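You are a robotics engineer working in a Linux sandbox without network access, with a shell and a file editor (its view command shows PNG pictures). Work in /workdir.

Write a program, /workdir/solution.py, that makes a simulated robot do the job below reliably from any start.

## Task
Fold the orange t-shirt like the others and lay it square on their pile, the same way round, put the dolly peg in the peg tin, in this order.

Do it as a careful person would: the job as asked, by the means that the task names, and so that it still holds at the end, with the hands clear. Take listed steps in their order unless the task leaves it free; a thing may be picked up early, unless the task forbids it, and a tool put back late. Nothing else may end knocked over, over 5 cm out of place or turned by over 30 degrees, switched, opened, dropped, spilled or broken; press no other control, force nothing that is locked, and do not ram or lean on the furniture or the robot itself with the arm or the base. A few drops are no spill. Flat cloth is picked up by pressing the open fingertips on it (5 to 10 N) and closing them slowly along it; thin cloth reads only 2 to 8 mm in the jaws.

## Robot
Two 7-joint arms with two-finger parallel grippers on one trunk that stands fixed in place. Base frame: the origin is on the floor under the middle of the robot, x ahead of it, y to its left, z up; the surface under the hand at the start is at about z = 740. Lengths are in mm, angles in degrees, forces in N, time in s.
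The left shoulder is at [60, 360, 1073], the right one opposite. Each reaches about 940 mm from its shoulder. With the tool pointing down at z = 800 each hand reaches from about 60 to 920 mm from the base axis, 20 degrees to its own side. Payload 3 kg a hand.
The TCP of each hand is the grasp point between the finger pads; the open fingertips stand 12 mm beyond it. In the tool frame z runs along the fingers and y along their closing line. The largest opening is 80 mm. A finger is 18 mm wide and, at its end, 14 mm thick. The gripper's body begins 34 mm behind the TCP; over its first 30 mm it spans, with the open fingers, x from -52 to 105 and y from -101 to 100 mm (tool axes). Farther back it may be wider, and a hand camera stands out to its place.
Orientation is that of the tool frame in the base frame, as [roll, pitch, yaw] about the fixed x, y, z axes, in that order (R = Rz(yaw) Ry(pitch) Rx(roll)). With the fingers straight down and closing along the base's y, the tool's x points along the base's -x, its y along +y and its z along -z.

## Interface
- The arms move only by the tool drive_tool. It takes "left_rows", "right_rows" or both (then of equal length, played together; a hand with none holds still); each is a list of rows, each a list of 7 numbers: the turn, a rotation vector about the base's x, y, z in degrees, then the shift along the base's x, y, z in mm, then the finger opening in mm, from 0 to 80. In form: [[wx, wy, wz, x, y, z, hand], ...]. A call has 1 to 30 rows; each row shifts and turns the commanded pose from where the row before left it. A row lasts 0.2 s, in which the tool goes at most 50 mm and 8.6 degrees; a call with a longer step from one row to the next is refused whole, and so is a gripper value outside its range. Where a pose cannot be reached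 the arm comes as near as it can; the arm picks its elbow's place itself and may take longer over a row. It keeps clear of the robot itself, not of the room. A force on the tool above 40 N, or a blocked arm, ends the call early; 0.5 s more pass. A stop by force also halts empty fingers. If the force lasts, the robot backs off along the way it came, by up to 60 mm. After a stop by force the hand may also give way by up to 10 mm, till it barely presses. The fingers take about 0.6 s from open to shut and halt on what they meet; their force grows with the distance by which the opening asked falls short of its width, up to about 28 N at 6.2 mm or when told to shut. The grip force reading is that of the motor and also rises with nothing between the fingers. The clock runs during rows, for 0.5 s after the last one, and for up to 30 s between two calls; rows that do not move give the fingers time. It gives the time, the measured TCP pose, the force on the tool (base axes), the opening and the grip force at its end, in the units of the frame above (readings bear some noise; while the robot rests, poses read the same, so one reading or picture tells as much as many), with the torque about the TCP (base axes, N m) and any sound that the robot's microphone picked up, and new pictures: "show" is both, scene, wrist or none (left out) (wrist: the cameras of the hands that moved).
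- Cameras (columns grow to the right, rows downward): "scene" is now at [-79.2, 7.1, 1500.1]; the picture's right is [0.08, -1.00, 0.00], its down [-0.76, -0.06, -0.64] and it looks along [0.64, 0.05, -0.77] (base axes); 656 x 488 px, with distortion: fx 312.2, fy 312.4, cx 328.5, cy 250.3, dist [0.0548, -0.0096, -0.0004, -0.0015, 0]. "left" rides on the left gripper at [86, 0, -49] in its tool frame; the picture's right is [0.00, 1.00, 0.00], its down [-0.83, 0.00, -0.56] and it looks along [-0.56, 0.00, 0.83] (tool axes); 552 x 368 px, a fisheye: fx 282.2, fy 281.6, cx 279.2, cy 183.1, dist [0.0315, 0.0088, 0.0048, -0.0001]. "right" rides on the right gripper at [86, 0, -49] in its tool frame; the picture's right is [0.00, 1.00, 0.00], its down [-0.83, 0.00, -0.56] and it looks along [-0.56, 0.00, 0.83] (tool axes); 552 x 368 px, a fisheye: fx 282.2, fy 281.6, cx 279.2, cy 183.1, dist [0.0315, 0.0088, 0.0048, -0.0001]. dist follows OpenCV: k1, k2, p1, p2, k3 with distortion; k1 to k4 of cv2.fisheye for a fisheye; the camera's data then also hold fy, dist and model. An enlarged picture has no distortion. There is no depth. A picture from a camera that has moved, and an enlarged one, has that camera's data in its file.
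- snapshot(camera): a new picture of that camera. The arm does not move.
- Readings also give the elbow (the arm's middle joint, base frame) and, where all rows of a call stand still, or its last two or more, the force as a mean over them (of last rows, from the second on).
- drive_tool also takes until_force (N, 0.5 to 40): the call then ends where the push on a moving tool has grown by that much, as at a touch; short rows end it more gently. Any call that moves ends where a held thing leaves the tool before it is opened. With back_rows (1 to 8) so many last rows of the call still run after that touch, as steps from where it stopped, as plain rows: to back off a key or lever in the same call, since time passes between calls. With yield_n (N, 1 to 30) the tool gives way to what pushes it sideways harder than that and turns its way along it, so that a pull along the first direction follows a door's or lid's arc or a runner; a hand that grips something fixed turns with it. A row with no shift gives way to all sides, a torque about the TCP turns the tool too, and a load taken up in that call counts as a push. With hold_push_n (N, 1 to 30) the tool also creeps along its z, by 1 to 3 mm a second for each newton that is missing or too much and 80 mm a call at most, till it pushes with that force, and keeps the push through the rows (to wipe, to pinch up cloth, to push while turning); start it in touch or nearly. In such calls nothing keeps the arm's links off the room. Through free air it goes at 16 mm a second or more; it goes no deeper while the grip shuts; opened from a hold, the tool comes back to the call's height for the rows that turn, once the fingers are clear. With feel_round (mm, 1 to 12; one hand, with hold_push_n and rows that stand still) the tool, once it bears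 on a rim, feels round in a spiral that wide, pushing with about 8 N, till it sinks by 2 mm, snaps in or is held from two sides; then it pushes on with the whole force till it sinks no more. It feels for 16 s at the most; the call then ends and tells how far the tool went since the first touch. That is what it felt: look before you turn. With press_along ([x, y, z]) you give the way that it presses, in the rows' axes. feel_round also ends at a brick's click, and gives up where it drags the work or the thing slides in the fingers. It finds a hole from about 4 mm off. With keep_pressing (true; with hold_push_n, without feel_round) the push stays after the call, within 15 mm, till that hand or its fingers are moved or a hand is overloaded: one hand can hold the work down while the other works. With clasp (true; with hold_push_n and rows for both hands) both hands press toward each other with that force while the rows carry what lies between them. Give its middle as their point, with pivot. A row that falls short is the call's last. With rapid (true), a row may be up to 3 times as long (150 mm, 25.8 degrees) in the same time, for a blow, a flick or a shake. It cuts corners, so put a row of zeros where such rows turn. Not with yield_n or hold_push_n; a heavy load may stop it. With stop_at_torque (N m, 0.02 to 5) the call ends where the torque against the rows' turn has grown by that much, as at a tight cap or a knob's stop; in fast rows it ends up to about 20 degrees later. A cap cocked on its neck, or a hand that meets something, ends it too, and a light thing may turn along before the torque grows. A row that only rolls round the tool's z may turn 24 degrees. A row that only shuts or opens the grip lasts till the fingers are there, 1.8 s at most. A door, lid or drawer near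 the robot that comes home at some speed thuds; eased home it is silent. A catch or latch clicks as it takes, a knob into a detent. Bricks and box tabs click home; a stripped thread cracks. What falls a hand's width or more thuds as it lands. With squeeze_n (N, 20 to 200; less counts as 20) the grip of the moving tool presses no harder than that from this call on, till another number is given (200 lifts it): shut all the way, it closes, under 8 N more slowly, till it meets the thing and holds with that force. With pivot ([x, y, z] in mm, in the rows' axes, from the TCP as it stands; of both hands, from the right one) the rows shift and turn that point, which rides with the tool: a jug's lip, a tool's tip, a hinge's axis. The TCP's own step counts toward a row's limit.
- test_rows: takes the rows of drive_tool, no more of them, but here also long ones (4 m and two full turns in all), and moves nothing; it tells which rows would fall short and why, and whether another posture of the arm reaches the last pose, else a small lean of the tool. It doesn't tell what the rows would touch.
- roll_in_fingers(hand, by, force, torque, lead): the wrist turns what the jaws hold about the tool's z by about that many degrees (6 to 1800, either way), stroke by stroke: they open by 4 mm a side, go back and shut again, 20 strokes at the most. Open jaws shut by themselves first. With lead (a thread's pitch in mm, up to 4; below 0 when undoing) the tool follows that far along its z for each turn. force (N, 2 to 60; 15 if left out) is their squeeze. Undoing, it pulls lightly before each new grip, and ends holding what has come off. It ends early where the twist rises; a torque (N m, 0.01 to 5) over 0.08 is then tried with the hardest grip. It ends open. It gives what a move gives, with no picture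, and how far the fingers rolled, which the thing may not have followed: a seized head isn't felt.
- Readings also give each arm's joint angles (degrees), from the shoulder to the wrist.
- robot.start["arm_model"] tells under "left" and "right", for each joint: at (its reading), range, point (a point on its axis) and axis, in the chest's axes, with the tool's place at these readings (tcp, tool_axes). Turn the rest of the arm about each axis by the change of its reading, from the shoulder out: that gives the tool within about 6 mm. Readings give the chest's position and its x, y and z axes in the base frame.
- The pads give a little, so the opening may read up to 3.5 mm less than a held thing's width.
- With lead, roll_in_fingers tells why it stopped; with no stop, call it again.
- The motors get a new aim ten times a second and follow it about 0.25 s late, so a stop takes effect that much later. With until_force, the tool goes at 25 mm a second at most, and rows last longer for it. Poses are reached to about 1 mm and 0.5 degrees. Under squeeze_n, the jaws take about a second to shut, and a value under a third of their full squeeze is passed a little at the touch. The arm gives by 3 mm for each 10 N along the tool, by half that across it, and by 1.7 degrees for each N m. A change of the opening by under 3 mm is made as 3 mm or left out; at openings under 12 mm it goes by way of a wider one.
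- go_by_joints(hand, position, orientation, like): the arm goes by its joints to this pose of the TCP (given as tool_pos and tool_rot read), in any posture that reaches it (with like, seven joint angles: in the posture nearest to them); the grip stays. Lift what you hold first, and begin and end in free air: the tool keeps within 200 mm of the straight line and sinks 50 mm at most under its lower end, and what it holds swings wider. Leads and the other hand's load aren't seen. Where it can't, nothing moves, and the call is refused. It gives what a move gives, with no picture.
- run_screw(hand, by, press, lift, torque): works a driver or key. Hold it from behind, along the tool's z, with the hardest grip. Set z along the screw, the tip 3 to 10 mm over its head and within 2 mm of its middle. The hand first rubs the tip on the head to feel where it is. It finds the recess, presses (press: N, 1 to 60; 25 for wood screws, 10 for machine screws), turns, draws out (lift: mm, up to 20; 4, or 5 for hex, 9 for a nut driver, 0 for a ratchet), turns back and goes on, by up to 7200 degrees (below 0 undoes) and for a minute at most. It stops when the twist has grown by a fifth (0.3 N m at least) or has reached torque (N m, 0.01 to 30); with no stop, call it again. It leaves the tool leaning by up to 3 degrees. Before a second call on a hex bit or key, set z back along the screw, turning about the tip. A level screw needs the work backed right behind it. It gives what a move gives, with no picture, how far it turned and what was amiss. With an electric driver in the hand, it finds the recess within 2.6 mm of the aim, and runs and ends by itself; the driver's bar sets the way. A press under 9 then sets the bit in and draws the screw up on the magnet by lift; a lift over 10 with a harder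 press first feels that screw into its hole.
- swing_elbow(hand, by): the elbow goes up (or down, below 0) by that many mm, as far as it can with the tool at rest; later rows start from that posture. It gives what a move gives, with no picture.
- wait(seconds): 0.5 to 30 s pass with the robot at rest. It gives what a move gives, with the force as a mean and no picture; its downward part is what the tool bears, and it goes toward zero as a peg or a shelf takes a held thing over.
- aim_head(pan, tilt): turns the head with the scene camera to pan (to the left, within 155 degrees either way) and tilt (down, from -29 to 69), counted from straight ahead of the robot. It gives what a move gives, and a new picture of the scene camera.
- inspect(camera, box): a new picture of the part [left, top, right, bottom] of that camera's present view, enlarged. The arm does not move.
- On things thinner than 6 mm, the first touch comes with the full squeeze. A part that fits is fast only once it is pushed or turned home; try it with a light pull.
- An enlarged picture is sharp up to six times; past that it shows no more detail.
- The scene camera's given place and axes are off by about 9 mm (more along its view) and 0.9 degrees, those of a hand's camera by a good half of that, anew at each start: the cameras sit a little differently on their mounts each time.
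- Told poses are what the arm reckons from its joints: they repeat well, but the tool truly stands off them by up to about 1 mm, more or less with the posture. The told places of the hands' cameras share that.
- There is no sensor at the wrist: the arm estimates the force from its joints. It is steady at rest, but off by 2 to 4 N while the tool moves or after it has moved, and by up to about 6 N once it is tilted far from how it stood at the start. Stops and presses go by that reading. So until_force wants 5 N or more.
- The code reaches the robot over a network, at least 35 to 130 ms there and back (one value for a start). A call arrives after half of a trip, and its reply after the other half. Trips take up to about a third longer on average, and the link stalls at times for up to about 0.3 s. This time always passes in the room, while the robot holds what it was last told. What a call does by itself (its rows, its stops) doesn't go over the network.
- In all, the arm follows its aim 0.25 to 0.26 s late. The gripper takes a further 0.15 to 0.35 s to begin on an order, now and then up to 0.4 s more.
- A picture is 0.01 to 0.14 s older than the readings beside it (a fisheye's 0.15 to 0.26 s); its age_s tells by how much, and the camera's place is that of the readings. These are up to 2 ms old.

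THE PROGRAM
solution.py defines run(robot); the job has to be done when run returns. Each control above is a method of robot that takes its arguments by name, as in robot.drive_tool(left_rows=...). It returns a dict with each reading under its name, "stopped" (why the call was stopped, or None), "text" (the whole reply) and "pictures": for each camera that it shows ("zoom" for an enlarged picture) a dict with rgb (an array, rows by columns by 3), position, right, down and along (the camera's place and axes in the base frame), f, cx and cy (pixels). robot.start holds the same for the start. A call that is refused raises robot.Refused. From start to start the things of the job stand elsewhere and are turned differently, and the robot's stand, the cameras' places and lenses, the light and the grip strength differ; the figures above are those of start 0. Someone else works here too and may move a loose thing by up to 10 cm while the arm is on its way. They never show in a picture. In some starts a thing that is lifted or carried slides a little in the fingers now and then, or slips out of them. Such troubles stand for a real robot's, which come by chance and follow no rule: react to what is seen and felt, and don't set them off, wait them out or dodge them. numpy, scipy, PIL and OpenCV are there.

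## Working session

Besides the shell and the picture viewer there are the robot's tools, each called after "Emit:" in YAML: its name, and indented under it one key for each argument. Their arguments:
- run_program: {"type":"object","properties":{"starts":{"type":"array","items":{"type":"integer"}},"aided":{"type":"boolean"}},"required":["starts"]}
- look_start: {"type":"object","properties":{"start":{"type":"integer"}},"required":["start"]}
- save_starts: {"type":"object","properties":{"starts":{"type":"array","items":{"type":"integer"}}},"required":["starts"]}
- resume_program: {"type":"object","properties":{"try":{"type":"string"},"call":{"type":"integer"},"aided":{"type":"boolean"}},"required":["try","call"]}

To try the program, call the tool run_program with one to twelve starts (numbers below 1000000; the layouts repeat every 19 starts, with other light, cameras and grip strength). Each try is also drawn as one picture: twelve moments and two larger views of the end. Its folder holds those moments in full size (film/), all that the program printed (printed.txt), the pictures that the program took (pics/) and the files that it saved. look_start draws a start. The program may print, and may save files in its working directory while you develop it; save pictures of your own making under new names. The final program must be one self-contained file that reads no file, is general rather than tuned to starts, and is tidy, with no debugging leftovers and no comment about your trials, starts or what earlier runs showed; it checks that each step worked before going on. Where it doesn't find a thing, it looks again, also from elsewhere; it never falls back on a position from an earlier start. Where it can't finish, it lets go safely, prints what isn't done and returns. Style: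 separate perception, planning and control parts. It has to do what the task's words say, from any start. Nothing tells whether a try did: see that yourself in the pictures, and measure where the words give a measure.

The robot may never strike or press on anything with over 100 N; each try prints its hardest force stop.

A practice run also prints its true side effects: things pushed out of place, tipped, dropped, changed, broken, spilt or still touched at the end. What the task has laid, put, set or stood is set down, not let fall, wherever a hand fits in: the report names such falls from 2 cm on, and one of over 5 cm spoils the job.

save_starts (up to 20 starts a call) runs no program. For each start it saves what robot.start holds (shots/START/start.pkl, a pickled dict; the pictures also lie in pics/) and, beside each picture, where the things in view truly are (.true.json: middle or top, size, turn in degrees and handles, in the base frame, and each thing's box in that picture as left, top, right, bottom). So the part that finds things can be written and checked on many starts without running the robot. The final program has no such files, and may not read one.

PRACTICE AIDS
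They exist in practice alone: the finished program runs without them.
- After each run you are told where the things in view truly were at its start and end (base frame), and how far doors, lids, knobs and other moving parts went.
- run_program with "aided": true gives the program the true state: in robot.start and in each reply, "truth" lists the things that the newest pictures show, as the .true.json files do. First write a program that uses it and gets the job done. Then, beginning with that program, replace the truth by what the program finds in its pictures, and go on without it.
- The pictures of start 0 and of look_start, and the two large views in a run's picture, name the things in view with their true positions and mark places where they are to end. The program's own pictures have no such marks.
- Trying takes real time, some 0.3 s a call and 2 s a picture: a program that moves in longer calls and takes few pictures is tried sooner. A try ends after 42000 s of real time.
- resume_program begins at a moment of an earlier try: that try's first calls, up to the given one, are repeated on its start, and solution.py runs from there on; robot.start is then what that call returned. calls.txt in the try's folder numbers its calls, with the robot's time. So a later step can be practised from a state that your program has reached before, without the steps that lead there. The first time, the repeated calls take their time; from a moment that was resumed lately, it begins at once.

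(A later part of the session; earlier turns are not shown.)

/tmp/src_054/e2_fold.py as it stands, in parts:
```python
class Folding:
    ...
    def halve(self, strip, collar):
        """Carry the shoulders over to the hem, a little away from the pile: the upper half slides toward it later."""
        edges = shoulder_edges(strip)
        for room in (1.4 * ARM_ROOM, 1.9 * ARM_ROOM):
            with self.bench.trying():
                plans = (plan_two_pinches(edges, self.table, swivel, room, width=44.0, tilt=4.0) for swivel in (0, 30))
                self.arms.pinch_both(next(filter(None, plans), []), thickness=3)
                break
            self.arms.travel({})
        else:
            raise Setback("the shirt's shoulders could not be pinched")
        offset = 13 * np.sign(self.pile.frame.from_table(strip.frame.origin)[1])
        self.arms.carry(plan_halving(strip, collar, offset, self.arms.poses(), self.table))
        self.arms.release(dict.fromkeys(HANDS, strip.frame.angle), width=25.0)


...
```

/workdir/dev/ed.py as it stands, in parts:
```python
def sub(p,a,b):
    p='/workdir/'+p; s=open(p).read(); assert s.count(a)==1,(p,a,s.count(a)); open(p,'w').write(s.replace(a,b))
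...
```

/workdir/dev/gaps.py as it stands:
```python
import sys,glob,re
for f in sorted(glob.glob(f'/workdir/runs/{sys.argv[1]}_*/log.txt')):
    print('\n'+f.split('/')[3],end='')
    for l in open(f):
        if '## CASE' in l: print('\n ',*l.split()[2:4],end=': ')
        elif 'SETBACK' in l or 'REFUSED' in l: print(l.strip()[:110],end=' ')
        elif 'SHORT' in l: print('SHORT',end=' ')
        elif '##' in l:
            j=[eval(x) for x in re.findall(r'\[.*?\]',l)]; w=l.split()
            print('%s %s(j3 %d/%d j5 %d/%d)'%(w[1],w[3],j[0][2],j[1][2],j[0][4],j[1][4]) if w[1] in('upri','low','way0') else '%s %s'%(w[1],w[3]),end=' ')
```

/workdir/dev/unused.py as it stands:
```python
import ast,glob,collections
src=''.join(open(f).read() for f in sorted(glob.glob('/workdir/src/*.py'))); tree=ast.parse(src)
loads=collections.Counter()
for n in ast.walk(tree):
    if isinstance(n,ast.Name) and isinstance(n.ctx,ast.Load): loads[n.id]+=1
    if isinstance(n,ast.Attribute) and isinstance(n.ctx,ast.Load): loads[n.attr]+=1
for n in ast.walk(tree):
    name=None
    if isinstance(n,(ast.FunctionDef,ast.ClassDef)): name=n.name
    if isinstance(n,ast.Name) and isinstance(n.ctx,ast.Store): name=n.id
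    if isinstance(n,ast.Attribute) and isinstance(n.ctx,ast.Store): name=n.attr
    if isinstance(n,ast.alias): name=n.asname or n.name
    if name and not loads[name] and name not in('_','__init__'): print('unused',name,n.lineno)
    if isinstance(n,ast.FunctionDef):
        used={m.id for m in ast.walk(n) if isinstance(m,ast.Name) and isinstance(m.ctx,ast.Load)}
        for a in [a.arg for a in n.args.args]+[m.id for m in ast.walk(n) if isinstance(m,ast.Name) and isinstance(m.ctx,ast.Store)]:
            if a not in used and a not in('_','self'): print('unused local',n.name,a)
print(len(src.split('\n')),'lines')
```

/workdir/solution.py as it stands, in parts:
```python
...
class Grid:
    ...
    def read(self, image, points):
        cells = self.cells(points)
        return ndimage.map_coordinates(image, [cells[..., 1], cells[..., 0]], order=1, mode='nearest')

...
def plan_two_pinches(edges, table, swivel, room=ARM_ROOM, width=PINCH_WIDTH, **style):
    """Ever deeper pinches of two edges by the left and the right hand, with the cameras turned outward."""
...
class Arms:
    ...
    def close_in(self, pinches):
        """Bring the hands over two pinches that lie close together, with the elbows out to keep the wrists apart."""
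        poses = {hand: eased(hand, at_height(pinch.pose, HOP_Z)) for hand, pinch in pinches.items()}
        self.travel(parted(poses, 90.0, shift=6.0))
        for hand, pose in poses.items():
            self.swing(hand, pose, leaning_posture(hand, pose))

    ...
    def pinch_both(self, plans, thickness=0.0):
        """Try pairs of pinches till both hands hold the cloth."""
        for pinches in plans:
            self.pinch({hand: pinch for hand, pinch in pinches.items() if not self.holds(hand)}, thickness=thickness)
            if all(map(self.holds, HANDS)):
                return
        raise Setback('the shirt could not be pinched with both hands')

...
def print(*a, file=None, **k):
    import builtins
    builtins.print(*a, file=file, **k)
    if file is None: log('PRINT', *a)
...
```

Emit:
run_program:
  starts: [325,326,327,328,329,330,331,332,333,334]
  aided: true

```text
start 325: the program ran to its end; ended at 50 s after 27 calls; force stops 0; side effects: none; picture: runs/062_start325/film.png
truly, at the start (base frame, mm): orange t-shirt middle [596.0, 414.0, 770.0], its own corners (two of the hem, then the upper outer ends) [[568.0, 432.0, 746.0], [557.0, 409.0, 746.0], [604.0, 325.0, 745.0], [508.0, 494.0, 745.0]], the middle of its top edge [614.0, 460.0, 745.0], 25% lying open; dolly peg middle [740.0, 235.0, 748.0], turned -168.0 degrees; peg tin top [814.0, -405.0, 744.0], turned -77.0 degrees; shallow laundry basket middle [582.0, 403.0, 765.0], turned -93.0 degrees; yellow two-by-two brick middle [466.0, 569.0, 752.0], turned 94.0 degrees; blue two-by-two brick middle [583.0, 601.0, 752.0], turned 87.0 degrees; blue two-by-four brick middle [464.0, 646.0, 752.0], turned -91.0 degrees; clear blue two-by-two brick middle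 [586.0, 664.0, 752.0], turned -94.0 degrees; yellow two-by-two brick middle [526.0, 721.0, 752.0], turned -92.0 degrees; yellow two-by-two brick middle [464.0, 720.0, 752.0], turned 86.0 degrees; black two-by-two brick middle [582.0, 723.0, 752.0], turned 94.0 degrees; red two-by-four brick middle [646.0, 704.0, 752.0], turned 91.0 degrees
truly, at the end (base frame, mm): orange t-shirt middle [596.0, 414.0, 770.0], its own corners (two of the hem, then the upper outer ends) [[568.0, 432.0, 746.0], [557.0, 409.0, 746.0], [604.0, 325.0, 745.0], [508.0, 494.0, 745.0]], the middle of its top edge [614.0, 460.0, 745.0], 25% lying open; dolly peg middle [740.0, 235.0, 748.0], turned -168.0 degrees; peg tin top [814.0, -405.0, 744.0], turned -77.0 degrees; yellow two-by-two brick middle [466.0, 569.0, 752.0], turned 94.0 degrees; blue two-by-four brick middle [464.0, 646.0, 752.0], turned -91.0 degrees; yellow two-by-two brick middle [464.0, 720.0, 752.0], turned 86.0 degrees; yellow two-by-two brick middle [526.0, 721.0, 752.0], turned -92.0 degrees; blue two-by-two brick middle [583.0, 601.0, 752.0], turned 87.0 degrees; clear blue two-by-two brick middle [586.0, 664.0, 752.0], turned -94.0 degrees; black two-by-two brick middle [582.0, 723.0, 752.0], turned 94.0 degrees

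start 326: the program ran to its end; ended at 51 s after 27 calls; force stops 0; side effects: none; picture: runs/062_start326/film.png
truly, at the start (base frame, mm): orange t-shirt middle [499.0, 87.0, 770.0], its own corners (two of the hem, then the upper outer ends) [[468.0, 99.0, 746.0], [461.0, 74.0, 746.0], [523.0, 0.0, 745.0], [397.0, 148.0, 745.0]], the middle of its top edge [508.0, 134.0, 745.0], 25% lying open; dolly peg middle [774.0, 2.0, 748.0], turned -132.0 degrees; peg tin top [745.0, -639.0, 744.0], turned -110.0 degrees; shallow laundry basket middle [488.0, 73.0, 765.0], turned -82.0 degrees; blue two-by-two brick middle [483.0, 301.0, 752.0], turned 87.0 degrees; clear blue two-by-two brick middle [486.0, 364.0, 752.0], turned -94.0 degrees; red two-by-four brick middle [545.0, 404.0, 752.0], turned 91.0 degrees; yellow two-by-two brick middle [366.0, 270.0, 752.0], turned 94.0 degrees; black two-by-two brick middle [482.0, 423.0, 752.0], turned 94.0 degrees; leaflet middle [774.0, 515.0, 873.0], turned -90.0 degrees; blue two-by-four brick middle [364.0, 346.0, 752.0], turned -91.0 degrees; yellow two-by-two brick middle [426.0, 421.0, 752.0], turned -92.0 degrees
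truly, at the end (base frame, mm): orange t-shirt middle [499.0, 87.0, 770.0], its own corners (two of the hem, then the upper outer ends) [[468.0, 99.0, 746.0], [461.0, 74.0, 746.0], [523.0, 0.0, 745.0], [397.0, 148.0, 745.0]], the middle of its top edge [508.0, 134.0, 745.0], 25% lying open; dolly peg middle [774.0, 2.0, 748.0], turned -132.0 degrees; peg tin top [745.0, -639.0, 744.0], turned -110.0 degrees; grey base plate middle [451.0, 577.0, 745.0], turned 90.0 degrees; yellow two-by-two brick middle [364.0, 421.0, 752.0], turned 86.0 degrees; yellow two-by-two brick middle [426.0, 421.0, 752.0], turned -92.0 degrees; black two-by-two brick middle [482.0, 423.0, 752.0], turned 94.0 degrees; blue two-by-four brick middle [364.0, 346.0, 752.0], turned -91.0 degrees; clear blue two-by-two brick middle [486.0, 364.0, 752.0], turned -94.0 degrees; red two-by-four brick middle [545.0, 404.0, 752.0], turned 91.0 degrees

start 327: the program ran to its end; ended at 53 s after 27 calls; force stops 0; side effects: none; picture: runs/062_start327/film.png
truly, at the start (base frame, mm): orange t-shirt middle [424.0, 53.0, 770.0], its own corners (two of the hem, then the upper outer ends) [[396.0, 70.0, 746.0], [385.0, 47.0, 746.0], [434.0, -36.0, 745.0], [335.0, 131.0, 745.0]], the middle of its top edge [441.0, 99.0, 745.0], 25% lying open; dolly peg middle [650.0, -79.0, 748.0], turned -1.0 degrees; peg tin top [698.0, -648.0, 744.0], turned -93.0 degrees; shallow laundry basket middle [411.0, 41.0, 765.0], turned -91.0 degrees; yellow two-by-two brick middle [316.0, 220.0, 752.0], turned 94.0 degrees; blue two-by-two brick middle [433.0, 251.0, 752.0], turned 87.0 degrees; folded green t-shirt middle [401.0, -739.0, 771.0], turned -87.0 degrees; peg tin middle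 [698.0, -648.0, 755.0], turned -93.0 degrees; folded red t-shirt middle [412.0, -734.0, 750.0], turned -89.0 degrees; blue two-by-four brick middle [314.0, 296.0, 752.0], turned -91.0 degrees; clear blue two-by-two brick middle [436.0, 314.0, 752.0], turned -94.0 degrees
truly, at the end (base frame, mm): orange t-shirt middle [424.0, 53.0, 770.0], its own corners (two of the hem, then the upper outer ends) [[396.0, 70.0, 746.0], [385.0, 47.0, 746.0], [434.0, -36.0, 745.0], [335.0, 131.0, 745.0]], the middle of its top edge [441.0, 99.0, 745.0], 25% lying open; dolly peg middle [650.0, -79.0, 748.0], turned -1.0 degrees; peg tin top [698.0, -648.0, 744.0], turned -93.0 degrees; grey base plate middle [401.0, 527.0, 745.0], turned 90.0 degrees; yellow two-by-two brick middle [314.0, 370.0, 752.0], turned 86.0 degrees; yellow two-by-two brick middle [376.0, 371.0, 752.0], turned -92.0 degrees; black two-by-two brick middle [432.0, 373.0, 752.0], turned 94.0 degrees; blue two-by-four brick middle [314.0, 296.0, 752.0], turned -91.0 degrees; red two-by-four brick middle [495.0, 354.0, 752.0], turned 91.0 degrees; clear blue two-by-two brick middle [436.0, 314.0, 752.0], turned -94.0 degrees; leaflet middle [937.0, -525.0, 873.0], turned 90.0 degrees

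start 328: the program ran to its end; ended at 47 s after 27 calls; force stops 0; side effects: none; picture: runs/062_start328/film.png
truly, at the start (base frame, mm): orange t-shirt middle [421.0, 205.0, 770.0], its own corners (two of the hem, then the upper outer ends) [[396.0, 225.0, 746.0], [382.0, 204.0, 746.0], [420.0, 115.0, 745.0], [343.0, 293.0, 745.0]], the middle of its top edge [444.0, 248.0, 745.0], 24% lying open; dolly peg middle [602.0, 137.0, 748.0], turned -119.0 degrees; peg tin top [629.0, -454.0, 744.0], turned -100.0 degrees; shallow laundry basket middle [407.0, 195.0, 765.0], turned -99.0 degrees; blue two-by-two brick middle [433.0, 451.0, 752.0], turned 87.0 degrees; yellow two-by-two brick middle [316.0, 420.0, 752.0], turned 94.0 degrees; clear blue two-by-two brick middle [436.0, 514.0, 752.0], turned -94.0 degrees; blue two-by-four brick middle [314.0, 496.0, 752.0], turned -91.0 degrees; red two-by-four brick middle [495.0, 554.0, 752.0], turned 91.0 degrees; peg tin middle [629.0, -454.0, 755.0], turned -100.0 degrees; black two-by-two brick middle [432.0, 573.0, 752.0], turned 94.0 degrees; yellow two-by-two brick middle [376.0, 571.0, 752.0], turned -92.0 degrees; yellow two-by-two brick middle [314.0, 570.0, 752.0], turned 86.0 degrees
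truly, at the end (base frame, mm): orange t-shirt middle [421.0, 205.0, 770.0], its own corners (two of the hem, then the upper outer ends) [[396.0, 225.0, 746.0], [382.0, 204.0, 746.0], [420.0, 115.0, 745.0], [343.0, 293.0, 745.0]], the middle of its top edge [444.0, 248.0, 745.0], 24% lying open; dolly peg middle [602.0, 137.0, 748.0], turned -119.0 degrees; peg tin top [629.0, -454.0, 744.0], turned -100.0 degrees; yellow two-by-two brick middle [314.0, 570.0, 752.0], turned 86.0 degrees; yellow two-by-two brick middle [376.0, 571.0, 752.0], turned -92.0 degrees; blue two-by-four brick middle [314.0, 496.0, 752.0], turned -91.0 degrees; black two-by-two brick middle [432.0, 573.0, 752.0], turned 94.0 degrees; clear blue two-by-two brick middle [436.0, 514.0, 752.0], turned -94.0 degrees; grey base plate middle [401.0, 727.0, 745.0], turned 90.0 degrees; yellow two-by-two brick middle [316.0, 420.0, 752.0], turned 94.0 degrees; blue two-by-two brick middle [433.0, 451.0, 752.0], turned 87.0 degrees; red two-by-four brick middle [495.0, 554.0, 752.0], turned 91.0 degrees

start 329: the program ran to its end; ended at 51 s after 28 calls; force stops 0; side effects: none; picture: runs/062_start329/film.png
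truly, at the start (base frame, mm): orange t-shirt middle [565.0, 412.0, 770.0], its own corners (two of the hem, then the upper outer ends) [[535.0, 426.0, 746.0], [527.0, 402.0, 746.0], [585.0, 324.0, 745.0], [468.0, 479.0, 745.0]], the middle of its top edge [577.0, 459.0, 745.0], 25% lying open; dolly peg middle [760.0, 419.0, 748.0], turned 105.0 degrees; peg tin top [856.0, -358.0, 744.0], turned -79.0 degrees; yellow two-by-two brick middle [464.0, 720.0, 752.0], turned 86.0 degrees; blue two-by-four brick middle [464.0, 646.0, 752.0], turned -91.0 degrees; yellow two-by-two brick middle [466.0, 569.0, 752.0], turned 94.0 degrees; yellow two-by-two brick middle [526.0, 721.0, 752.0], turned -92.0 degrees; black two-by-two brick middle [582.0, 723.0, 752.0], turned 94.0 degrees; clear blue two-by-two brick middle [586.0, 664.0, 752.0], turned -94.0 degrees; grey base plate middle [551.0, 877.0, 745.0], turned 90.0 degrees; blue two-by-two brick middle [583.0, 601.0, 752.0], turned 87.0 degrees
truly, at the end (base frame, mm): orange t-shirt middle [565.0, 412.0, 770.0], its own corners (two of the hem, then the upper outer ends) [[535.0, 426.0, 746.0], [527.0, 402.0, 746.0], [585.0, 324.0, 745.0], [468.0, 479.0, 745.0]], the middle of its top edge [577.0, 459.0, 745.0], 25% lying open; dolly peg middle [760.0, 419.0, 748.0], turned 105.0 degrees; peg tin top [856.0, -358.0, 744.0], turned -79.0 degrees; yellow two-by-two brick middle [466.0, 569.0, 752.0], turned 94.0 degrees; blue two-by-four brick middle [464.0, 646.0, 752.0], turned -91.0 degrees; yellow two-by-two brick middle [464.0, 720.0, 752.0], turned 86.0 degrees; yellow two-by-two brick middle [526.0, 721.0, 752.0], turned -92.0 degrees; blue two-by-two brick middle [583.0, 601.0, 752.0], turned 87.0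 degrees; clear blue two-by-two brick middle [586.0, 664.0, 752.0], turned -94.0 degrees; black two-by-two brick middle [582.0, 723.0, 752.0], turned 94.0 degrees; shallow laundry basket middle [553.0, 399.0, 765.0], turned -85.0 degrees

start 330: the program ran to its end; ended at 49 s after 27 calls; force stops 0; side effects: none; picture: runs/062_start330/film.png
truly, at the start (base frame, mm): orange t-shirt middle [542.0, 218.0, 770.0], its own corners (two of the hem, then the upper outer ends) [[512.0, 230.0, 746.0], [504.0, 205.0, 746.0], [566.0, 131.0, 745.0], [441.0, 280.0, 745.0]], the middle of its top edge [552.0, 265.0, 745.0], 25% lying open; dolly peg middle [803.0, 255.0, 748.0], turned -41.0 degrees; peg tin top [763.0, -512.0, 744.0], turned -63.0 degrees; shallow laundry basket middle [531.0, 204.0, 765.0], turned -82.0 degrees; yellow two-by-two brick middle [416.0, 419.0, 752.0], turned 94.0 degrees; blue two-by-two brick middle [533.0, 451.0, 752.0], turned 87.0 degrees; clear blue two-by-two brick middle [536.0, 514.0, 752.0], turned -94.0 degrees; blue two-by-four brick middle [414.0, 496.0, 752.0], turned -91.0 degrees; folded green t-shirt middle [495.0, -549.0, 771.0], turned -85.0 degrees
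truly, at the end (base frame, mm): orange t-shirt middle [542.0, 218.0, 770.0], its own corners (two of the hem, then the upper outer ends) [[512.0, 230.0, 746.0], [504.0, 205.0, 746.0], [566.0, 131.0, 745.0], [441.0, 280.0, 745.0]], the middle of its top edge [552.0, 265.0, 745.0], 25% lying open; dolly peg middle [803.0, 255.0, 748.0], turned -41.0 degrees; peg tin top [763.0, -512.0, 744.0], turned -63.0 degrees; yellow two-by-two brick middle [414.0, 570.0, 752.0], turned 86.0 degrees; blue two-by-four brick middle [414.0, 496.0, 752.0], turned -91.0 degrees; yellow two-by-two brick middle [476.0, 571.0, 752.0], turned -92.0 degrees; yellow two-by-two brick middle [416.0, 419.0, 752.0], turned 94.0 degrees; black two-by-two brick middle [532.0, 573.0, 752.0], turned 94.0 degrees; grey base plate middle [501.0, 727.0, 745.0], turned 90.0 degrees; clear blue two-by-two brick middle [536.0, 514.0, 752.0], turned -94.0 degrees; blue two-by-two brick middle [533.0, 451.0, 752.0], turned 87.0 degrees; red two-by-four brick middle [596.0, 554.0, 752.0], turned 91.0 degrees

start 331: the program ran to its end; ended at 53 s after 28 calls; force stops 0; side effects: none; picture: runs/062_start331/film.png
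truly, at the start (base frame, mm): orange t-shirt middle [494.0, 347.0, 770.0], its own corners (two of the hem, then the upper outer ends) [[461.0, 349.0, 746.0], [462.0, 323.0, 746.0], [545.0, 273.0, 745.0], [378.0, 373.0, 745.0]], the middle of its top edge [487.0, 395.0, 745.0], 25% lying open; dolly peg middle [754.0, 283.0, 748.0], turned -119.0 degrees; peg tin top [770.0, -360.0, 744.0], turned -61.0 degrees; shallow laundry basket middle [488.0, 330.0, 765.0], turned -63.0 degrees; blue two-by-two brick middle [483.0, 601.0, 752.0], turned 87.0 degrees; yellow two-by-two brick middle [366.0, 569.0, 752.0], turned 94.0 degrees; clear blue two-by-two brick middle [486.0, 664.0, 752.0], turned -94.0 degrees; red two-by-four brick middle [546.0, 704.0, 752.0], turned 91.0 degrees; blue two-by-four brick middle [364.0, 646.0, 752.0], turned -91.0 degrees; black two-by-two brick middle [482.0, 723.0, 752.0], turned 94.0 degrees; yellow two-by-two brick middle [426.0, 721.0, 752.0], turned -92.0 degrees; yellow two-by-two brick middle [364.0, 720.0, 752.0], turned 86.0 degrees; folded green t-shirt middle [446.0, -371.0, 771.0], turned -90.0 degrees
truly, at the end (base frame, mm): orange t-shirt middle [494.0, 347.0, 770.0], its own corners (two of the hem, then the upper outer ends) [[461.0, 349.0, 746.0], [462.0, 323.0, 746.0], [545.0, 273.0, 745.0], [378.0, 373.0, 745.0]], the middle of its top edge [487.0, 395.0, 745.0], 25% lying open; dolly peg middle [754.0, 283.0, 748.0], turned -119.0 degrees; peg tin top [770.0, -360.0, 744.0], turned -61.0 degrees; yellow two-by-two brick middle [366.0, 569.0, 752.0], turned 94.0 degrees; blue two-by-four brick middle [364.0, 646.0, 752.0], turned -91.0 degrees; yellow two-by-two brick middle [364.0, 720.0, 752.0], turned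 86.0 degrees; yellow two-by-two brick middle [426.0, 721.0, 752.0], turned -92.0 degrees; blue two-by-two brick middle [483.0, 601.0, 752.0], turned 87.0 degrees; clear blue two-by-two brick middle [486.0, 664.0, 752.0], turned -94.0 degrees; black two-by-two brick middle [482.0, 723.0, 752.0], turned 94.0 degrees; red two-by-four brick middle [546.0, 704.0, 752.0], turned 91.0 degrees; leaflet middle [986.0, -175.0, 873.0], turned 90.0 degrees; grey base plate middle [451.0, 877.0, 745.0], turned 90.0 degrees

start 332: the program ran to its end; ended at 57 s after 28 calls; force stops 0; side effects: none; picture: runs/062_start332/film.png
truly, at the start (base frame, mm): orange t-shirt middle [500.0, 490.0, 770.0], its own corners (two of the hem, then the upper outer ends) [[467.0, 490.0, 746.0], [469.0, 464.0, 746.0], [553.0, 417.0, 745.0], [383.0, 512.0, 745.0]], the middle of its top edge [492.0, 537.0, 745.0], 25% lying open; dolly peg middle [718.0, 358.0, 748.0], turned 101.0 degrees; peg tin top [659.0, -276.0, 744.0], turned -54.0 degrees; shallow laundry basket middle [494.0, 472.0, 765.0], turned -61.0 degrees; yellow two-by-two brick middle [316.0, 669.0, 752.0], turned 94.0 degrees; folded green t-shirt middle [393.0, -287.0, 771.0], turned -91.0 degrees; blue two-by-two brick middle [433.0, 701.0, 752.0], turned 87.0 degrees; folded red t-shirt middle [403.0, -285.0, 750.0], turned -94.0 degrees; peg tin middle [659.0, -276.0, 755.0], turned -54.0 degrees; blue two-by-four brick middle [314.0, 746.0, 752.0], turned -91.0 degrees
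truly, at the end (base frame, mm): orange t-shirt middle [500.0, 490.0, 770.0], its own corners (two of the hem, then the upper outer ends) [[467.0, 490.0, 746.0], [469.0, 464.0, 746.0], [553.0, 417.0, 745.0], [383.0, 512.0, 745.0]], the middle of its top edge [492.0, 537.0, 745.0], 25% lying open; dolly peg middle [718.0, 358.0, 748.0], turned 101.0 degrees; peg tin top [659.0, -276.0, 744.0], turned -54.0 degrees; yellow two-by-two brick middle [316.0, 669.0, 752.0], turned 94.0 degrees; blue two-by-four brick middle [314.0, 746.0, 752.0], turned -91.0 degrees; blue two-by-two brick middle [433.0, 701.0, 752.0], turned 87.0 degrees; clear blue two-by-two brick middle [436.0, 764.0, 752.0], turned -94.0 degrees; yellow two-by-two brick middle [314.0, 820.0, 752.0], turned 86.0 degrees; shallow laundry basket middle [494.0, 472.0, 765.0], turned -61.0 degrees; yellow two-by-two brick middle [376.0, 821.0, 752.0], turned -92.0 degrees; black two-by-two brick middle [432.0, 823.0, 752.0], turned 94.0 degrees; leaflet middle [936.0, -75.0, 873.0], turned 90.0 degrees; red two-by-four brick middle [496.0, 804.0, 752.0], turned 91.0 degrees

start 333: the program ran to its end; ended at 54 s after 28 calls; force stops 0; side effects: none; picture: runs/062_start333/film.png
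truly, at the start (base frame, mm): orange t-shirt middle [567.0, 354.0, 770.0], its own corners (two of the hem, then the upper outer ends) [[537.0, 368.0, 746.0], [529.0, 343.0, 746.0], [588.0, 266.0, 745.0], [469.0, 420.0, 745.0]], the middle of its top edge [578.0, 401.0, 745.0], 25% lying open; dolly peg middle [760.0, 307.0, 748.0], turned 47.0 degrees; peg tin top [864.0, -400.0, 744.0], turned -108.0 degrees; shallow laundry basket middle [555.0, 341.0, 765.0], turned -84.0 degrees; yellow two-by-two brick middle [466.0, 569.0, 752.0], turned 94.0 degrees; blue two-by-two brick middle [583.0, 601.0, 752.0], turned 87.0 degrees; blue two-by-four brick middle [464.0, 646.0, 752.0], turned -91.0 degrees; clear blue two-by-two brick middle [586.0, 664.0, 752.0], turned -94.0 degrees; red two-by-four brick middle [646.0, 704.0, 752.0], turned 91.0 degrees; yellow two-by-two brick middle [526.0, 721.0, 752.0], turned -92.0 degrees; black two-by-two brick middle [582.0, 723.0, 752.0], turned 94.0 degrees; yellow two-by-two brick middle [464.0, 720.0, 752.0], turned 86.0 degrees
truly, at the end (base frame, mm): orange t-shirt middle [567.0, 354.0, 770.0], its own corners (two of the hem, then the upper outer ends) [[537.0, 368.0, 746.0], [529.0, 343.0, 746.0], [588.0, 266.0, 745.0], [469.0, 420.0, 745.0]], the middle of its top edge [578.0, 401.0, 745.0], 25% lying open; dolly peg middle [760.0, 307.0, 748.0], turned 47.0 degrees; peg tin top [864.0, -400.0, 744.0], turned -108.0 degrees; yellow two-by-two brick middle [466.0, 569.0, 752.0], turned 94.0 degrees; blue two-by-four brick middle [464.0, 646.0, 752.0], turned -91.0 degrees; yellow two-by-two brick middle [464.0, 720.0, 752.0], turned 86.0 degrees; yellow two-by-two brick middle [526.0, 721.0, 752.0], turned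 -92.0 degrees; blue two-by-two brick middle [583.0, 601.0, 752.0], turned 87.0 degrees; clear blue two-by-two brick middle [586.0, 664.0, 752.0], turned -94.0 degrees; black two-by-two brick middle [582.0, 723.0, 752.0], turned 94.0 degrees; leaflet middle [1086.0, -175.0, 873.0], turned 90.0 degrees

start 334: the program ran to its end; ended at 51 s after 28 calls; force stops 0; side effects: none; picture: runs/062_start334/film.png
truly, at the start (base frame, mm): orange t-shirt middle [555.0, 470.0, 770.0], its own corners (two of the hem, then the upper outer ends) [[532.0, 493.0, 746.0], [516.0, 473.0, 746.0], [545.0, 380.0, 745.0], [485.0, 566.0, 745.0]], the middle of its top edge [582.0, 511.0, 745.0], 25% lying open; dolly peg middle [762.0, 455.0, 748.0], turned -142.0 degrees; peg tin top [744.0, -221.0, 744.0], turned -90.0 degrees; shallow laundry basket middle [540.0, 461.0, 765.0], turned -104.0 degrees; yellow two-by-two brick middle [366.0, 670.0, 752.0], turned 94.0 degrees; blue two-by-two brick middle [483.0, 701.0, 752.0], turned 87.0 degrees; blue two-by-four brick middle [364.0, 746.0, 752.0], turned -91.0 degrees; clear blue two-by-two brick middle [486.0, 764.0, 752.0], turned -94.0 degrees; yellow two-by-two brick middle [426.0, 821.0, 752.0], turned -92.0 degrees; yellow two-by-two brick middle [364.0, 821.0, 752.0], turned 86.0 degrees; black two-by-two brick middle [482.0, 823.0, 752.0], turned 94.0 degrees; red two-by-four brick middle [545.0, 804.0, 752.0], turned 91.0 degrees; folded green t-shirt middle [448.0, -298.0, 771.0], turned -85.0 degrees; folded red t-shirt middle [460.0, -291.0, 750.0], turned -88.0 degrees; peg tin middle [744.0, -221.0, 755.0], turned -90.0 degrees
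truly, at the end (base frame, mm): orange t-shirt middle [555.0, 470.0, 770.0], its own corners (two of the hem, then the upper outer ends) [[532.0, 493.0, 746.0], [516.0, 473.0, 746.0], [545.0, 380.0, 745.0], [485.0, 566.0, 745.0]], the middle of its top edge [582.0, 511.0, 745.0], 25% lying open; dolly peg middle [762.0, 455.0, 748.0], turned -142.0 degrees; peg tin top [744.0, -221.0, 744.0], turned -90.0 degrees; yellow two-by-two brick middle [366.0, 670.0, 752.0], turned 94.0 degrees; blue two-by-four brick middle [364.0, 746.0, 752.0], turned -91.0 degrees; blue two-by-two brick middle [483.0, 701.0, 752.0], turned 87.0 degrees; yellow two-by-two brick middle [364.0, 821.0, 752.0], turned 86.0 degrees; clear blue two-by-two brick middle [486.0, 764.0, 752.0], turned -94.0 degrees; yellow two-by-two brick middle [426.0, 821.0, 752.0], turned -92.0 degrees; shallow laundry basket middle [540.0, 461.0, 765.0], turned -104.0 degrees; black two-by-two brick middle [482.0, 823.0, 752.0], turned 94.0 degrees; leaflet middle [986.0, -75.0, 873.0], turned 90.0 degrees; peg tin middle [744.0, -221.0, 755.0], turned -90.0 degrees; red two-by-four brick middle [545.0, 804.0, 752.0], turned 91.0 degrees
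```

```bash
cd /workdir && python dev/gaps.py 062; python dev/gaps.py 057; python dev/gaps.py 058 | cut -c1-250
```

```text
062_start325
  1 -: upri 53(j3 14/24 j5 -1/-1) over 52 low 54(j3 9/15 j5 -4/-6) re 68 re 67 way0 62(j3 23/31 j5 -2/-4) way1 60 way2 54 way3 56 way4 49 way5 35 way6 43 
062_start326
  1 -: upri 43(j3 -8/4 j5 2/31) over 46 low 50(j3 -7/8 j5 1/39) re 34 re 63 way0 59(j3 -5/0 j5 1/26) way1 58 way2 55 way3 33 way4 15 way5 15 way6 17 
062_start327
  1 -: upri 55(j3 -5/-7 j5 0/30) over 63 low 66(j3 -4/-2 j5 0/48) re 49 re 75 way0 73(j3 0/-10 j5 0/34) way1 75 way2 52 way3 49 way4 28 way5 26 way6 5 
062_start328
  1 -: upri 37(j3 0/-12 j5 -1/47) over 41 low 59(j3 0/-6 j5 -2/81) re 33 re 51 way0 54(j3 4/-15 j5 0/46) way1 48 way2 32 way3 22 way4 6 way5 4 way6 21 
062_start329
  1 -: upri 38(j3 42/37 j5 -3/-4) over 39 low 39(j3 27/25 j5 -6/-6) re 54 re 55 way0 55(j3 47/38 j5 -10/-10) way1 55 way2 54 way3 40 way4 41 way5 42 way6 44 
062_start330
  1 -: upri 33(j3 3/28 j5 -2/49) over 35 low 39(j3 2/31 j5 -2/57) re 13 re 49 way0 61(j3 7/31 j5 -1/56) way1 60 way2 44 way3 30 way4 34 way5 24 way6 36 
062_start331
  1 -: upri 54(j3 -5/59 j5 -2/-2) over 54 low 55(j3 -4/34 j5 -1/-10) re 47 re 67 way0 60(j3 5/48 j5 0/-11) way1 59 way2 51 way3 44 way4 41 way5 39 way6 33 
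062_start332
  1 -: REFUSED go_by_joints it found no way there; nothing moved upri 39(j3 -100/16 j5 -46/1) over 41 low 43(j3 -137/11 j5 -122/2) re 50 re 9 way0 36(j3 -47/17 j5 61/1) way1 50 way2 54 way3 39 way4 18 way5 29 way6 32 
062_start333
  1 -: upri 37(j3 26/51 j5 0/-3) over 37 low 36(j3 18/32 j5 -2/-7) re 51 re 52 way0 52(j3 37/48 j5 -5/-12) way1 54 way2 51 way3 38 way4 39 way5 40 way6 40 
062_start334
  1 -: upri 33(j3 31/23 j5 59/-2) over 19 low 53(j3 23/13 j5 122/-4) re 48 re 33 way0 58(j3 29/25 j5 51/-10) way1 56 way2 49 way3 43 way4 42 way5 45 way6 39 
057_start327
  0 [442,: high -16, over 24, low 26,(j3 33/4 j5 2/69) way l[-17, way l[-26, way l[-34, way l[-23, way l[-12, way l[-5, way l[-2, 
  20 [442,: high -16, over 24, low 24,(j3 35/14 j5 6/60) way l[-16, way l[-25, way l[-32, way l[-20, way l[-11, way l[-3, way l[-1, 
  35 [442,: high -16, over 25, low 31,(j3 29/28 j5 4/47) way l[-17, way l[-26, way l[-34, way l[-22, way l[-12, way l[-5, way l[-2, 
  50 [442,: high -17, over 24, low 29,(j3 32/28 j5 16/36) way l[-16, way l[-23, way l[-28, way l[-16, way l[-8, way l[-2, way l[0, 
  0 [345,: high 10, over 36, low 42,(j3 -1/-2 j5 -2/78) way l[65, way l[61, way l[50, way l[40, way l[36, way l[32, way l[31, 
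  20 [345,: high 10, over 36, low 42,(j3 7/13 j5 -20/73) way l[57, way l[50, way l[37, way l[31, way l[26, way l[24, way l[24, 
  35 [345,: high 11, over 37, low 43,(j3 11/30 j5 -28/66) way l[54, way l[47, way l[32, way l[23, way l[21, way l[20, way l[22, 
  50 [345,: high 12, over 39, low 44,(j3 17/37 j5 -39/57) way l[48, way l[39, way l[26, way l[16, way l[16, way l[17, way l[18, 
058_start326
  0 0: over 46 low 50(j3 -4/-4 j5 -4/46) way0 59(j3 -3/-12 j5 -4/31) way1 59 way2 55 way3 36 
  40 0: over 50 low 49(j3 11/23 j5 -29/28) way0 59(j3 12/17 j5 -29/20) way1 59 way2 54 way3 34 
  0 1: upri 7(j3 2/2 j5 -2/-1) over 47 low 51(j3 -3/16 j5 -6/33) way0 59(j3 -2/10 j5 -6/23) way1 59 way2 55 way3 34 
  20 1: upri 9(j3 12/14 j5 -12/-9) over 42 low 42(j3 5/30 j5 -20/18) way0 65(j3 4/28 j5 -20/17) way1 58 way2 56 way3 33 
058_start328
  0 0: 
058_start329
  0 0: 
058_start331
  0 0: over 11 low 12(j3 -3/6 j5 -11/63) way0 22(j3 4/6 j5 -10/61) way1 30 way2 30 way3 23 
  40 0: over 15 low 12(j3 1/24 j5 -50/47) way0 24(j3 5/26 j5 -47/49) way1 33 way2 37 way3 36 
  0 1: upri 78(j3 2/0 j5 -2/0) over 16 low 15(j3 -4/27 j5 -7/37) way0 28(j3 5/35 j5 -5/42) way1 36 way2 40 way3 41 
  20 1: upri 91(j3 16/15 j5 -13/-11) over 37 low 41(j3 -3/33 j5 -26/13) way0 51(j3 3/46 j5 -24/17) way1 50 way2 51 way3 43 
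058_start332
  0 0: 
058_start333
  0 0: 
```

```bash
cd /workdir && python - <<'E'
exec(open('dev/ed.py').read())
sub('src/e2_fold.py','''                plans = (plan_two_pinches(edges, self.table, swivel, room, width=44.0, tilt=4.0) for swivel in (0, 30))
                self.arms.pinch_both(next(filter(None, plans), []), thickness=3)
''','''                tries = (plan_two_pinches(edges, self.table, swivel, room, width=44.0, tilt=4.0) for swivel in (0, 30))
                plans = next(filter(None, tries), [])
                if plans:
                    self.arms.close_in(plans[0])
                self.arms.pinch_both(plans, thickness=3)
''')
E
cat src/*.py > solution.py; python /tmp/q.py; python dev/unused.py; awk 'length>120' src/*.py; python -c "import solution; print(solution.PATIENCE)"; grep -n "truth\|open(\|Spy\|log(" solution.py; diff solution.py dev/solution_054.py; cp solution.py dev/solution_063.py; rm -rf /tmp/src_063; cp -r src /tmp/src_063
```

```text
227 Frame(origin=array([748.5, -21.8]), angle=np.float64(9.76653272390464)) 3.0382726192474365
-> the shirt does not lie square on the pile
212 Frame(origin=array([ 678.9, -257.6]), angle=np.float64(22.638553815961156)) 2.9345288276672363
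-> 
Setback: the orange shirt is not in sight
-> 
-> 
214 Frame(origin=array([673.3, -93.3]), angle=np.float64(18.740789160212447)) 3.5630314350128174
1835 lines
5400.0
157:        grey = np.log(rgb.mean(-1) + 6)
197:    level = np.log(cv2.GaussianBlur(rgb.astype(np.float32), (0, 0), 0.8) + 6)
613:    light = np.log(cloth.sight.rgb[..., 0].astype(np.float32) + 6)
623:    light = np.log(cloth.sight.rgb[..., 0].astype(np.float32) + 6)
753,764d752
< def leaning_posture(hand, pose):
<     """Roughly the joint angles with which the whole arm leans along with the hand; a drawn-in arm stays upright."""
<     (wrist, hinge), angles, side = wrist_of(hand, pose), posture(hand, pose)[0], SIDE[hand]
<     if angles[1] < 6:
<         return angles
<     reach = (wrist - SHOULDER[hand]) / stretch_of(hand, pose)
<     upper = unit(np.degrees(np.arccos(reach[2])) - angles[1]) @ (reach, side * np.cross(hinge, reach))
<     level = side * np.cross(upper, (0, 0, 1))
<     twist = heading((hinge @ level, side * np.cross(hinge, level) @ upper))
<     return [-side * heading(upper), np.degrees(np.arccos(upper[2])), twist, *angles[3:]]
< 
< 
1267,1268c1255,1256
<     def swing(self, hand, pose, joints):
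<         """Take a hand through free air by its joints, into the posture nearest to these angles."""
---
>     def swing(self, hand, pose):
>         """Take a hand through free air by its joints, which also brings its elbow back up."""
1272c1260
<                                                    like=[float(angle) for angle in joints])
---
>                                                    like=[float(angle) for angle in posture(hand, pose)[0]])
1289c1277
<             self.swing(hand, above[hand], posture(hand, above[hand])[0])
---
>             self.swing(hand, above[hand])
1299,1305d1286
<     def close_in(self, pinches):
<         """Bring the hands over two pinches that lie close together, with the elbows out to keep the wrists apart."""
<         poses = {hand: eased(hand, at_height(pinch.pose, HOP_Z)) for hand, pinch in pinches.items()}
<         self.travel(parted(poses, 90.0, shift=6.0))
<         for hand, pose in poses.items():
<             self.swing(hand, pose, leaning_posture(hand, pose))
< 
1610,1614c1591,1592
<                 tries = (plan_two_pinches(edges, self.table, swivel, room, width=44.0, tilt=4.0) for swivel in (0, 30))
<                 plans = next(filter(None, tries), [])
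<                 if plans:
<                     self.arms.close_in(plans[0])
<                 self.arms.pinch_both(plans, thickness=3)
---
>                 plans = (plan_two_pinches(edges, self.table, swivel, room, width=44.0, tilt=4.0) for swivel in (0, 30))
>                 self.arms.pinch_both(next(filter(None, plans), []), thickness=3)
```

Emit:
run_program:
  starts: [348,350]

```text
start 348: the program ran to its end; ended at 445 s after 209 calls; force stops 0; side effects: none; picture: runs/063_start348/film.png
truly, at the start (base frame, mm): orange t-shirt middle [565.0, 412.0, 770.0], its own corners (two of the hem, then the upper outer ends) [[535.0, 426.0, 746.0], [527.0, 402.0, 746.0], [585.0, 324.0, 745.0], [468.0, 479.0, 745.0]], the middle of its top edge [577.0, 459.0, 745.0], 25% lying open; dolly peg middle [760.0, 419.0, 748.0], turned 105.0 degrees; peg tin top [856.0, -358.0, 744.0], turned -79.0 degrees; yellow two-by-two brick middle [464.0, 720.0, 752.0], turned 86.0 degrees; blue two-by-four brick middle [464.0, 646.0, 752.0], turned -91.0 degrees; yellow two-by-two brick middle [466.0, 569.0, 752.0], turned 94.0 degrees; yellow two-by-two brick middle [526.0, 721.0, 752.0], turned -92.0 degrees; black two-by-two brick middle [582.0, 723.0, 752.0], turned 94.0 degrees; clear blue two-by-two brick middle [586.0, 664.0, 752.0], turned -94.0 degrees; grey base plate middle [551.0, 877.0, 745.0], turned 90.0 degrees; blue two-by-two brick middle [583.0, 601.0, 752.0], turned 87.0 degrees
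truly, at the end (base frame, mm): orange t-shirt middle [518.0, -403.0, 796.0], its own corners (two of the hem, then the upper outer ends) [[610.0, -391.0, 791.0], [615.0, -424.0, 798.0], [507.0, -412.0, 788.0], [529.0, -440.0, 808.0]], the middle of its top edge [625.0, -411.0, 799.0], 25% lying open; dolly peg middle [856.0, -355.0, 752.0], turned 100.0 degrees; peg tin top [856.0, -358.0, 744.0], turned -79.0 degrees; yellow two-by-two brick middle [466.0, 569.0, 752.0], turned 94.0 degrees; blue two-by-four brick middle [464.0, 646.0, 752.0], turned -91.0 degrees; yellow two-by-two brick middle [464.0, 720.0, 752.0], turned 86.0 degrees; yellow two-by-two brick middle [526.0, 721.0, 752.0], turned -92.0 degrees; blue two-by-two brick middle [583.0, 601.0, 752.0], turned 87.0 degrees; folded green t-shirt middle [540.0, -402.0, 771.0], turned -88.0 degrees; clear blue two-by-two brick middle [586.0, 664.0, 752.0], turned -94.0 degrees; black two-by-two brick middle [582.0, 723.0, 752.0], turned 94.0 degrees; folded red t-shirt middle [551.0, -397.0, 750.0], turned -90.0 degrees; shallow laundry basket middle [553.0, 399.0, 765.0], turned -85.0 degrees

start 350: the program ran to its end; ended at 452 s after 207 calls; force stops 0; side effects: none; picture: runs/063_start350/film.png
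truly, at the start (base frame, mm): orange t-shirt middle [494.0, 347.0, 770.0], its own corners (two of the hem, then the upper outer ends) [[461.0, 349.0, 746.0], [462.0, 323.0, 746.0], [545.0, 273.0, 745.0], [378.0, 373.0, 745.0]], the middle of its top edge [487.0, 395.0, 745.0], 25% lying open; dolly peg middle [754.0, 283.0, 748.0], turned -119.0 degrees; peg tin top [770.0, -360.0, 744.0], turned -61.0 degrees; shallow laundry basket middle [488.0, 330.0, 765.0], turned -63.0 degrees; blue two-by-two brick middle [483.0, 601.0, 752.0], turned 87.0 degrees; yellow two-by-two brick middle [366.0, 569.0, 752.0], turned 94.0 degrees; clear blue two-by-two brick middle [486.0, 664.0, 752.0], turned -94.0 degrees; folded green t-shirt middle [446.0, -371.0, 771.0], turned -90.0 degrees; blue two-by-four brick middle [364.0, 646.0, 752.0], turned -91.0 degrees
truly, at the end (base frame, mm): orange t-shirt middle [426.0, -371.0, 796.0], its own corners (two of the hem, then the upper outer ends) [[488.0, -361.0, 789.0], [498.0, -399.0, 792.0], [432.0, -335.0, 786.0], [466.0, -406.0, 795.0]], the middle of its top edge [541.0, -368.0, 783.0], 27% lying open; dolly peg middle [771.0, -359.0, 752.0], turned -60.0 degrees; peg tin top [770.0, -360.0, 744.0], turned -61.0 degrees; yellow two-by-two brick middle [366.0, 569.0, 752.0], turned 94.0 degrees; blue two-by-four brick middle [364.0, 646.0, 752.0], turned -91.0 degrees; yellow two-by-two brick middle [364.0, 720.0, 752.0], turned 86.0 degrees; yellow two-by-two brick middle [426.0, 721.0, 752.0], turned -92.0 degrees; blue two-by-two brick middle [483.0, 601.0, 752.0], turned 87.0 degrees; clear blue two-by-two brick middle [486.0, 664.0, 752.0], turned -94.0 degrees; black two-by-two brick middle [482.0, 723.0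, 752.0], turned 94.0 degrees; folded green t-shirt middle [446.0, -371.0, 771.0], turned -90.0 degrees; red two-by-four brick middle [546.0, 704.0, 752.0], turned 91.0 degrees; folded red t-shirt middle [456.0, -368.0, 750.0], turned -92.0 degrees; grey base plate middle [451.0, 877.0, 745.0], turned 90.0 degrees
```

```bash
cd /workdir; for s in 348 350; do echo == $s; cat runs/063_start$s/printed.txt; grep -ci "short\|block\|refus" runs/063_start$s/calls.txt; done; cat dev/final.py; cat dev/tidy.py; cat dev/vpick.py
```

```text
== 348
0
== 350
0
# measures the last view on the pile against the true place of the pile's top shirt (229 x 189)
exec(open('/workdir/dev/mock.py').read())
run=sys.argv[1]; TRUE=eval(sys.argv[2])
for s,(x,y,a,nx,ny) in TRUE.items():
    d=f'../views/{run}_start{s}'; L=[l for l in open(f'/workdir/runs/{d}/log.txt') if 'ONPILE' in l][-1]; n=int(L.split()[1])
    c=Cloth(sight_of(d,n)); F=Frame(np.array([x,y],float),a+90); o=F.from_table(c.outline); sl=Slab(c.outline,F.angle)
    P(s,n,'size off',R(sl.size-(229,189)),'edges off',R(o.min(0)+(114.5,94.5)),R(o.max(0)-(114.5,94.5)),'turn %.0f'%wrap(sl.frame.angle-F.angle),'bulge %.0f'%sl.bulge(),'true neck',R(F.from_table((nx,ny))))
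# rebuild top views and fold measures from the pictures of a run without hooks -> /workdir/views/RUN_startN/
exec(open('/workdir/dev/mock.py').read())
import json
def pic(f):
    p=json.load(open(f)); p['rgb']=cv2.imread(f[:-4]+'png')[...,::-1]
    axes=Rotation.from_matrix(np.column_stack([p['right'],p['down'],p['along']])@CAMERA_AXES).as_matrix(); up=-axes[:,2]
    pose=make_pose((0,0),0,0,unit(heading(up))*heading((up[2],length(up[:2])))); pose[3]=-heading(tool_axes(pose).T@axes[:,0])
    return p,pose
for d in sorted(glob.glob(f'/workdir/runs/{sys.argv[1]}_*'))[int(sys.argv[2])::2]:
    o='/workdir/views/'+os.path.basename(d); os.makedirs(o,exist_ok=True); out=open(o+'/log.txt','w')
    M={};Tn={};sights=[]
    for h in HANDS:
        shots=[pic(f) for f in sorted(glob.glob(f'{d}/pics/0??_{h}.json'))[1:6]]; M[h]=find_mount(shots)
        vs=[View(p,q,M[h]) for p,q in shots]; Tn[h]=find_table_tint(vs); sights+=[(vars(v),Tn[h]) for v in vs]
    pickle.dump(sights,open(o+'/survey.pkl','wb'))
    calls=[l.split() for l in open(d+'/calls.txt') if 'inspect' in l]; pile=None
    for n,f in enumerate(sorted(glob.glob(d+'/pics/*_zoom.json'),key=lambda f:int(os.path.basename(f).split('_')[0])),1):
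        p,q=pic(f); H=p['position'][2]-TABLE; H=min((520,440,420,400,380,150),key=lambda x:abs(x-H))
        h='left' if H==420 or H<=400 and p['position'][1]>100 else 'right'; v=View(p,q,M[h])
        r=v.axes@np.r_[(np.array(v.rgb.shape[1::-1])/2-v.centre)/v.focal,1]; point=(v.origin+r*(TABLE-v.origin[2])/r[2])[:2]
        z,rad={520:(TABLE+6,310),440:(TABLE+14,200),420:(TABLE+8,280),400:(TABLE+50,200),380:(TABLE+15,190),150:(TIN_RIM,130)}[H]
        if H==440 and (pile is None or length(point-pile.frame.origin)<60): z=PILE_TOP+14 if pile else PILE_TOP-4; point=pile.frame.origin if pile else point
        s=Sight(v,Tn[h],Grid(point-1.2*rad,point+1.2*rad,1.),z); im=s.rgb.copy(); t=''
        if H==440:
            if pile is None: pile=sl=Slab(find_blob(s.green,s.grid,(25e3,7e4),'p')).collar_first(); t='PILE %s %.1f %s'%(R(pile.frame.origin),pile.frame.angle,R(pile.size))
            elif z>PILE_TOP and s.green.sum()>2e4: t='pile'; sl=None
            else:
                c=Cloth(s); sl=Slab(c.outline,pile.frame.angle+10)
                t='%s %s full %.3f bulge %.0f neckline %s creased %.3f off %s %.1f edge %.0f'%('ONPILE' if z>PILE_TOP else 'FOLD',R(sl.size),sl.fullness,sl.bulge(),R(sl.frame.from_table(find_neckline(c,sl))),creased_share(c,sl),R(pile.frame.from_table(sl.frame.origin)),wrap(sl.frame.angle-pile.frame.angle),edge_offset(sl,pile))
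            if sl: cv2.polylines(im,[np.round(s.grid.cells(sl.frame.corners(sl.size))).astype(np.int32)],True,(255,255,255),1)
        P('LOOK',n,'call',calls[n-1][0],'t',calls[n-1][1],'H',H,t,file=out,flush=True)
        cv2.imwrite(o+'/o%02d.jpg'%n,im.transpose(1,0,2)[::-1,::-1,::-1])
        pickle.dump(dict(view=vars(v),tint=Tn[h],point=point,radius=rad,z=z,truth=None),open(o+'/o%02d.pkl'%n,'wb'))
import sys,glob,cv2,numpy as np
# pick.py width cols crop run:start:n,n,n ...   (n may be a-b)
w,cols,crop=int(sys.argv[1]),int(sys.argv[2]),float(sys.argv[3]); ims=[]
for a in sys.argv[4:]:
    run,st,ns=a.split(':')
    fs=sorted(glob.glob(f'views/{int(run):03d}_start{st}/o*.jpg'),key=lambda f:int(f.split('/o')[-1][:-4]))
    idx=[]
    for n in ns.split(','):
        if n.startswith('-'): idx+=list(range(max(len(fs)+int(n),0),len(fs)))
        elif '-' in n: idx+=list(range(int(n.split('-')[0])-1,int(n.split('-')[1])))
        else: idx.append(int(n)-1)
    for i in idx:
        if i>=len(fs): ims.append(np.zeros((w,w,3),np.uint8)); continue
        im=cv2.imread(fs[i]); n=int(len(im)*crop); im=cv2.resize(im[n:len(im)-n,n:len(im)-n],(w,w),interpolation=cv2.INTER_AREA)
        lab=f'{run}:{st}:{i+1}'
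        cv2.putText(im,lab,(3,12),0,0.42,(0,0,0),3);cv2.putText(im,lab,(3,12),0,0.42,(255,255,255),1); ims.append(im)
while len(ims)%cols: ims.append(np.zeros((w,w,3),np.uint8))
cv2.imwrite('pics/a.png',np.vstack([np.hstack(ims[i:i+cols]) for i in range(0,len(ims),cols)]))
```

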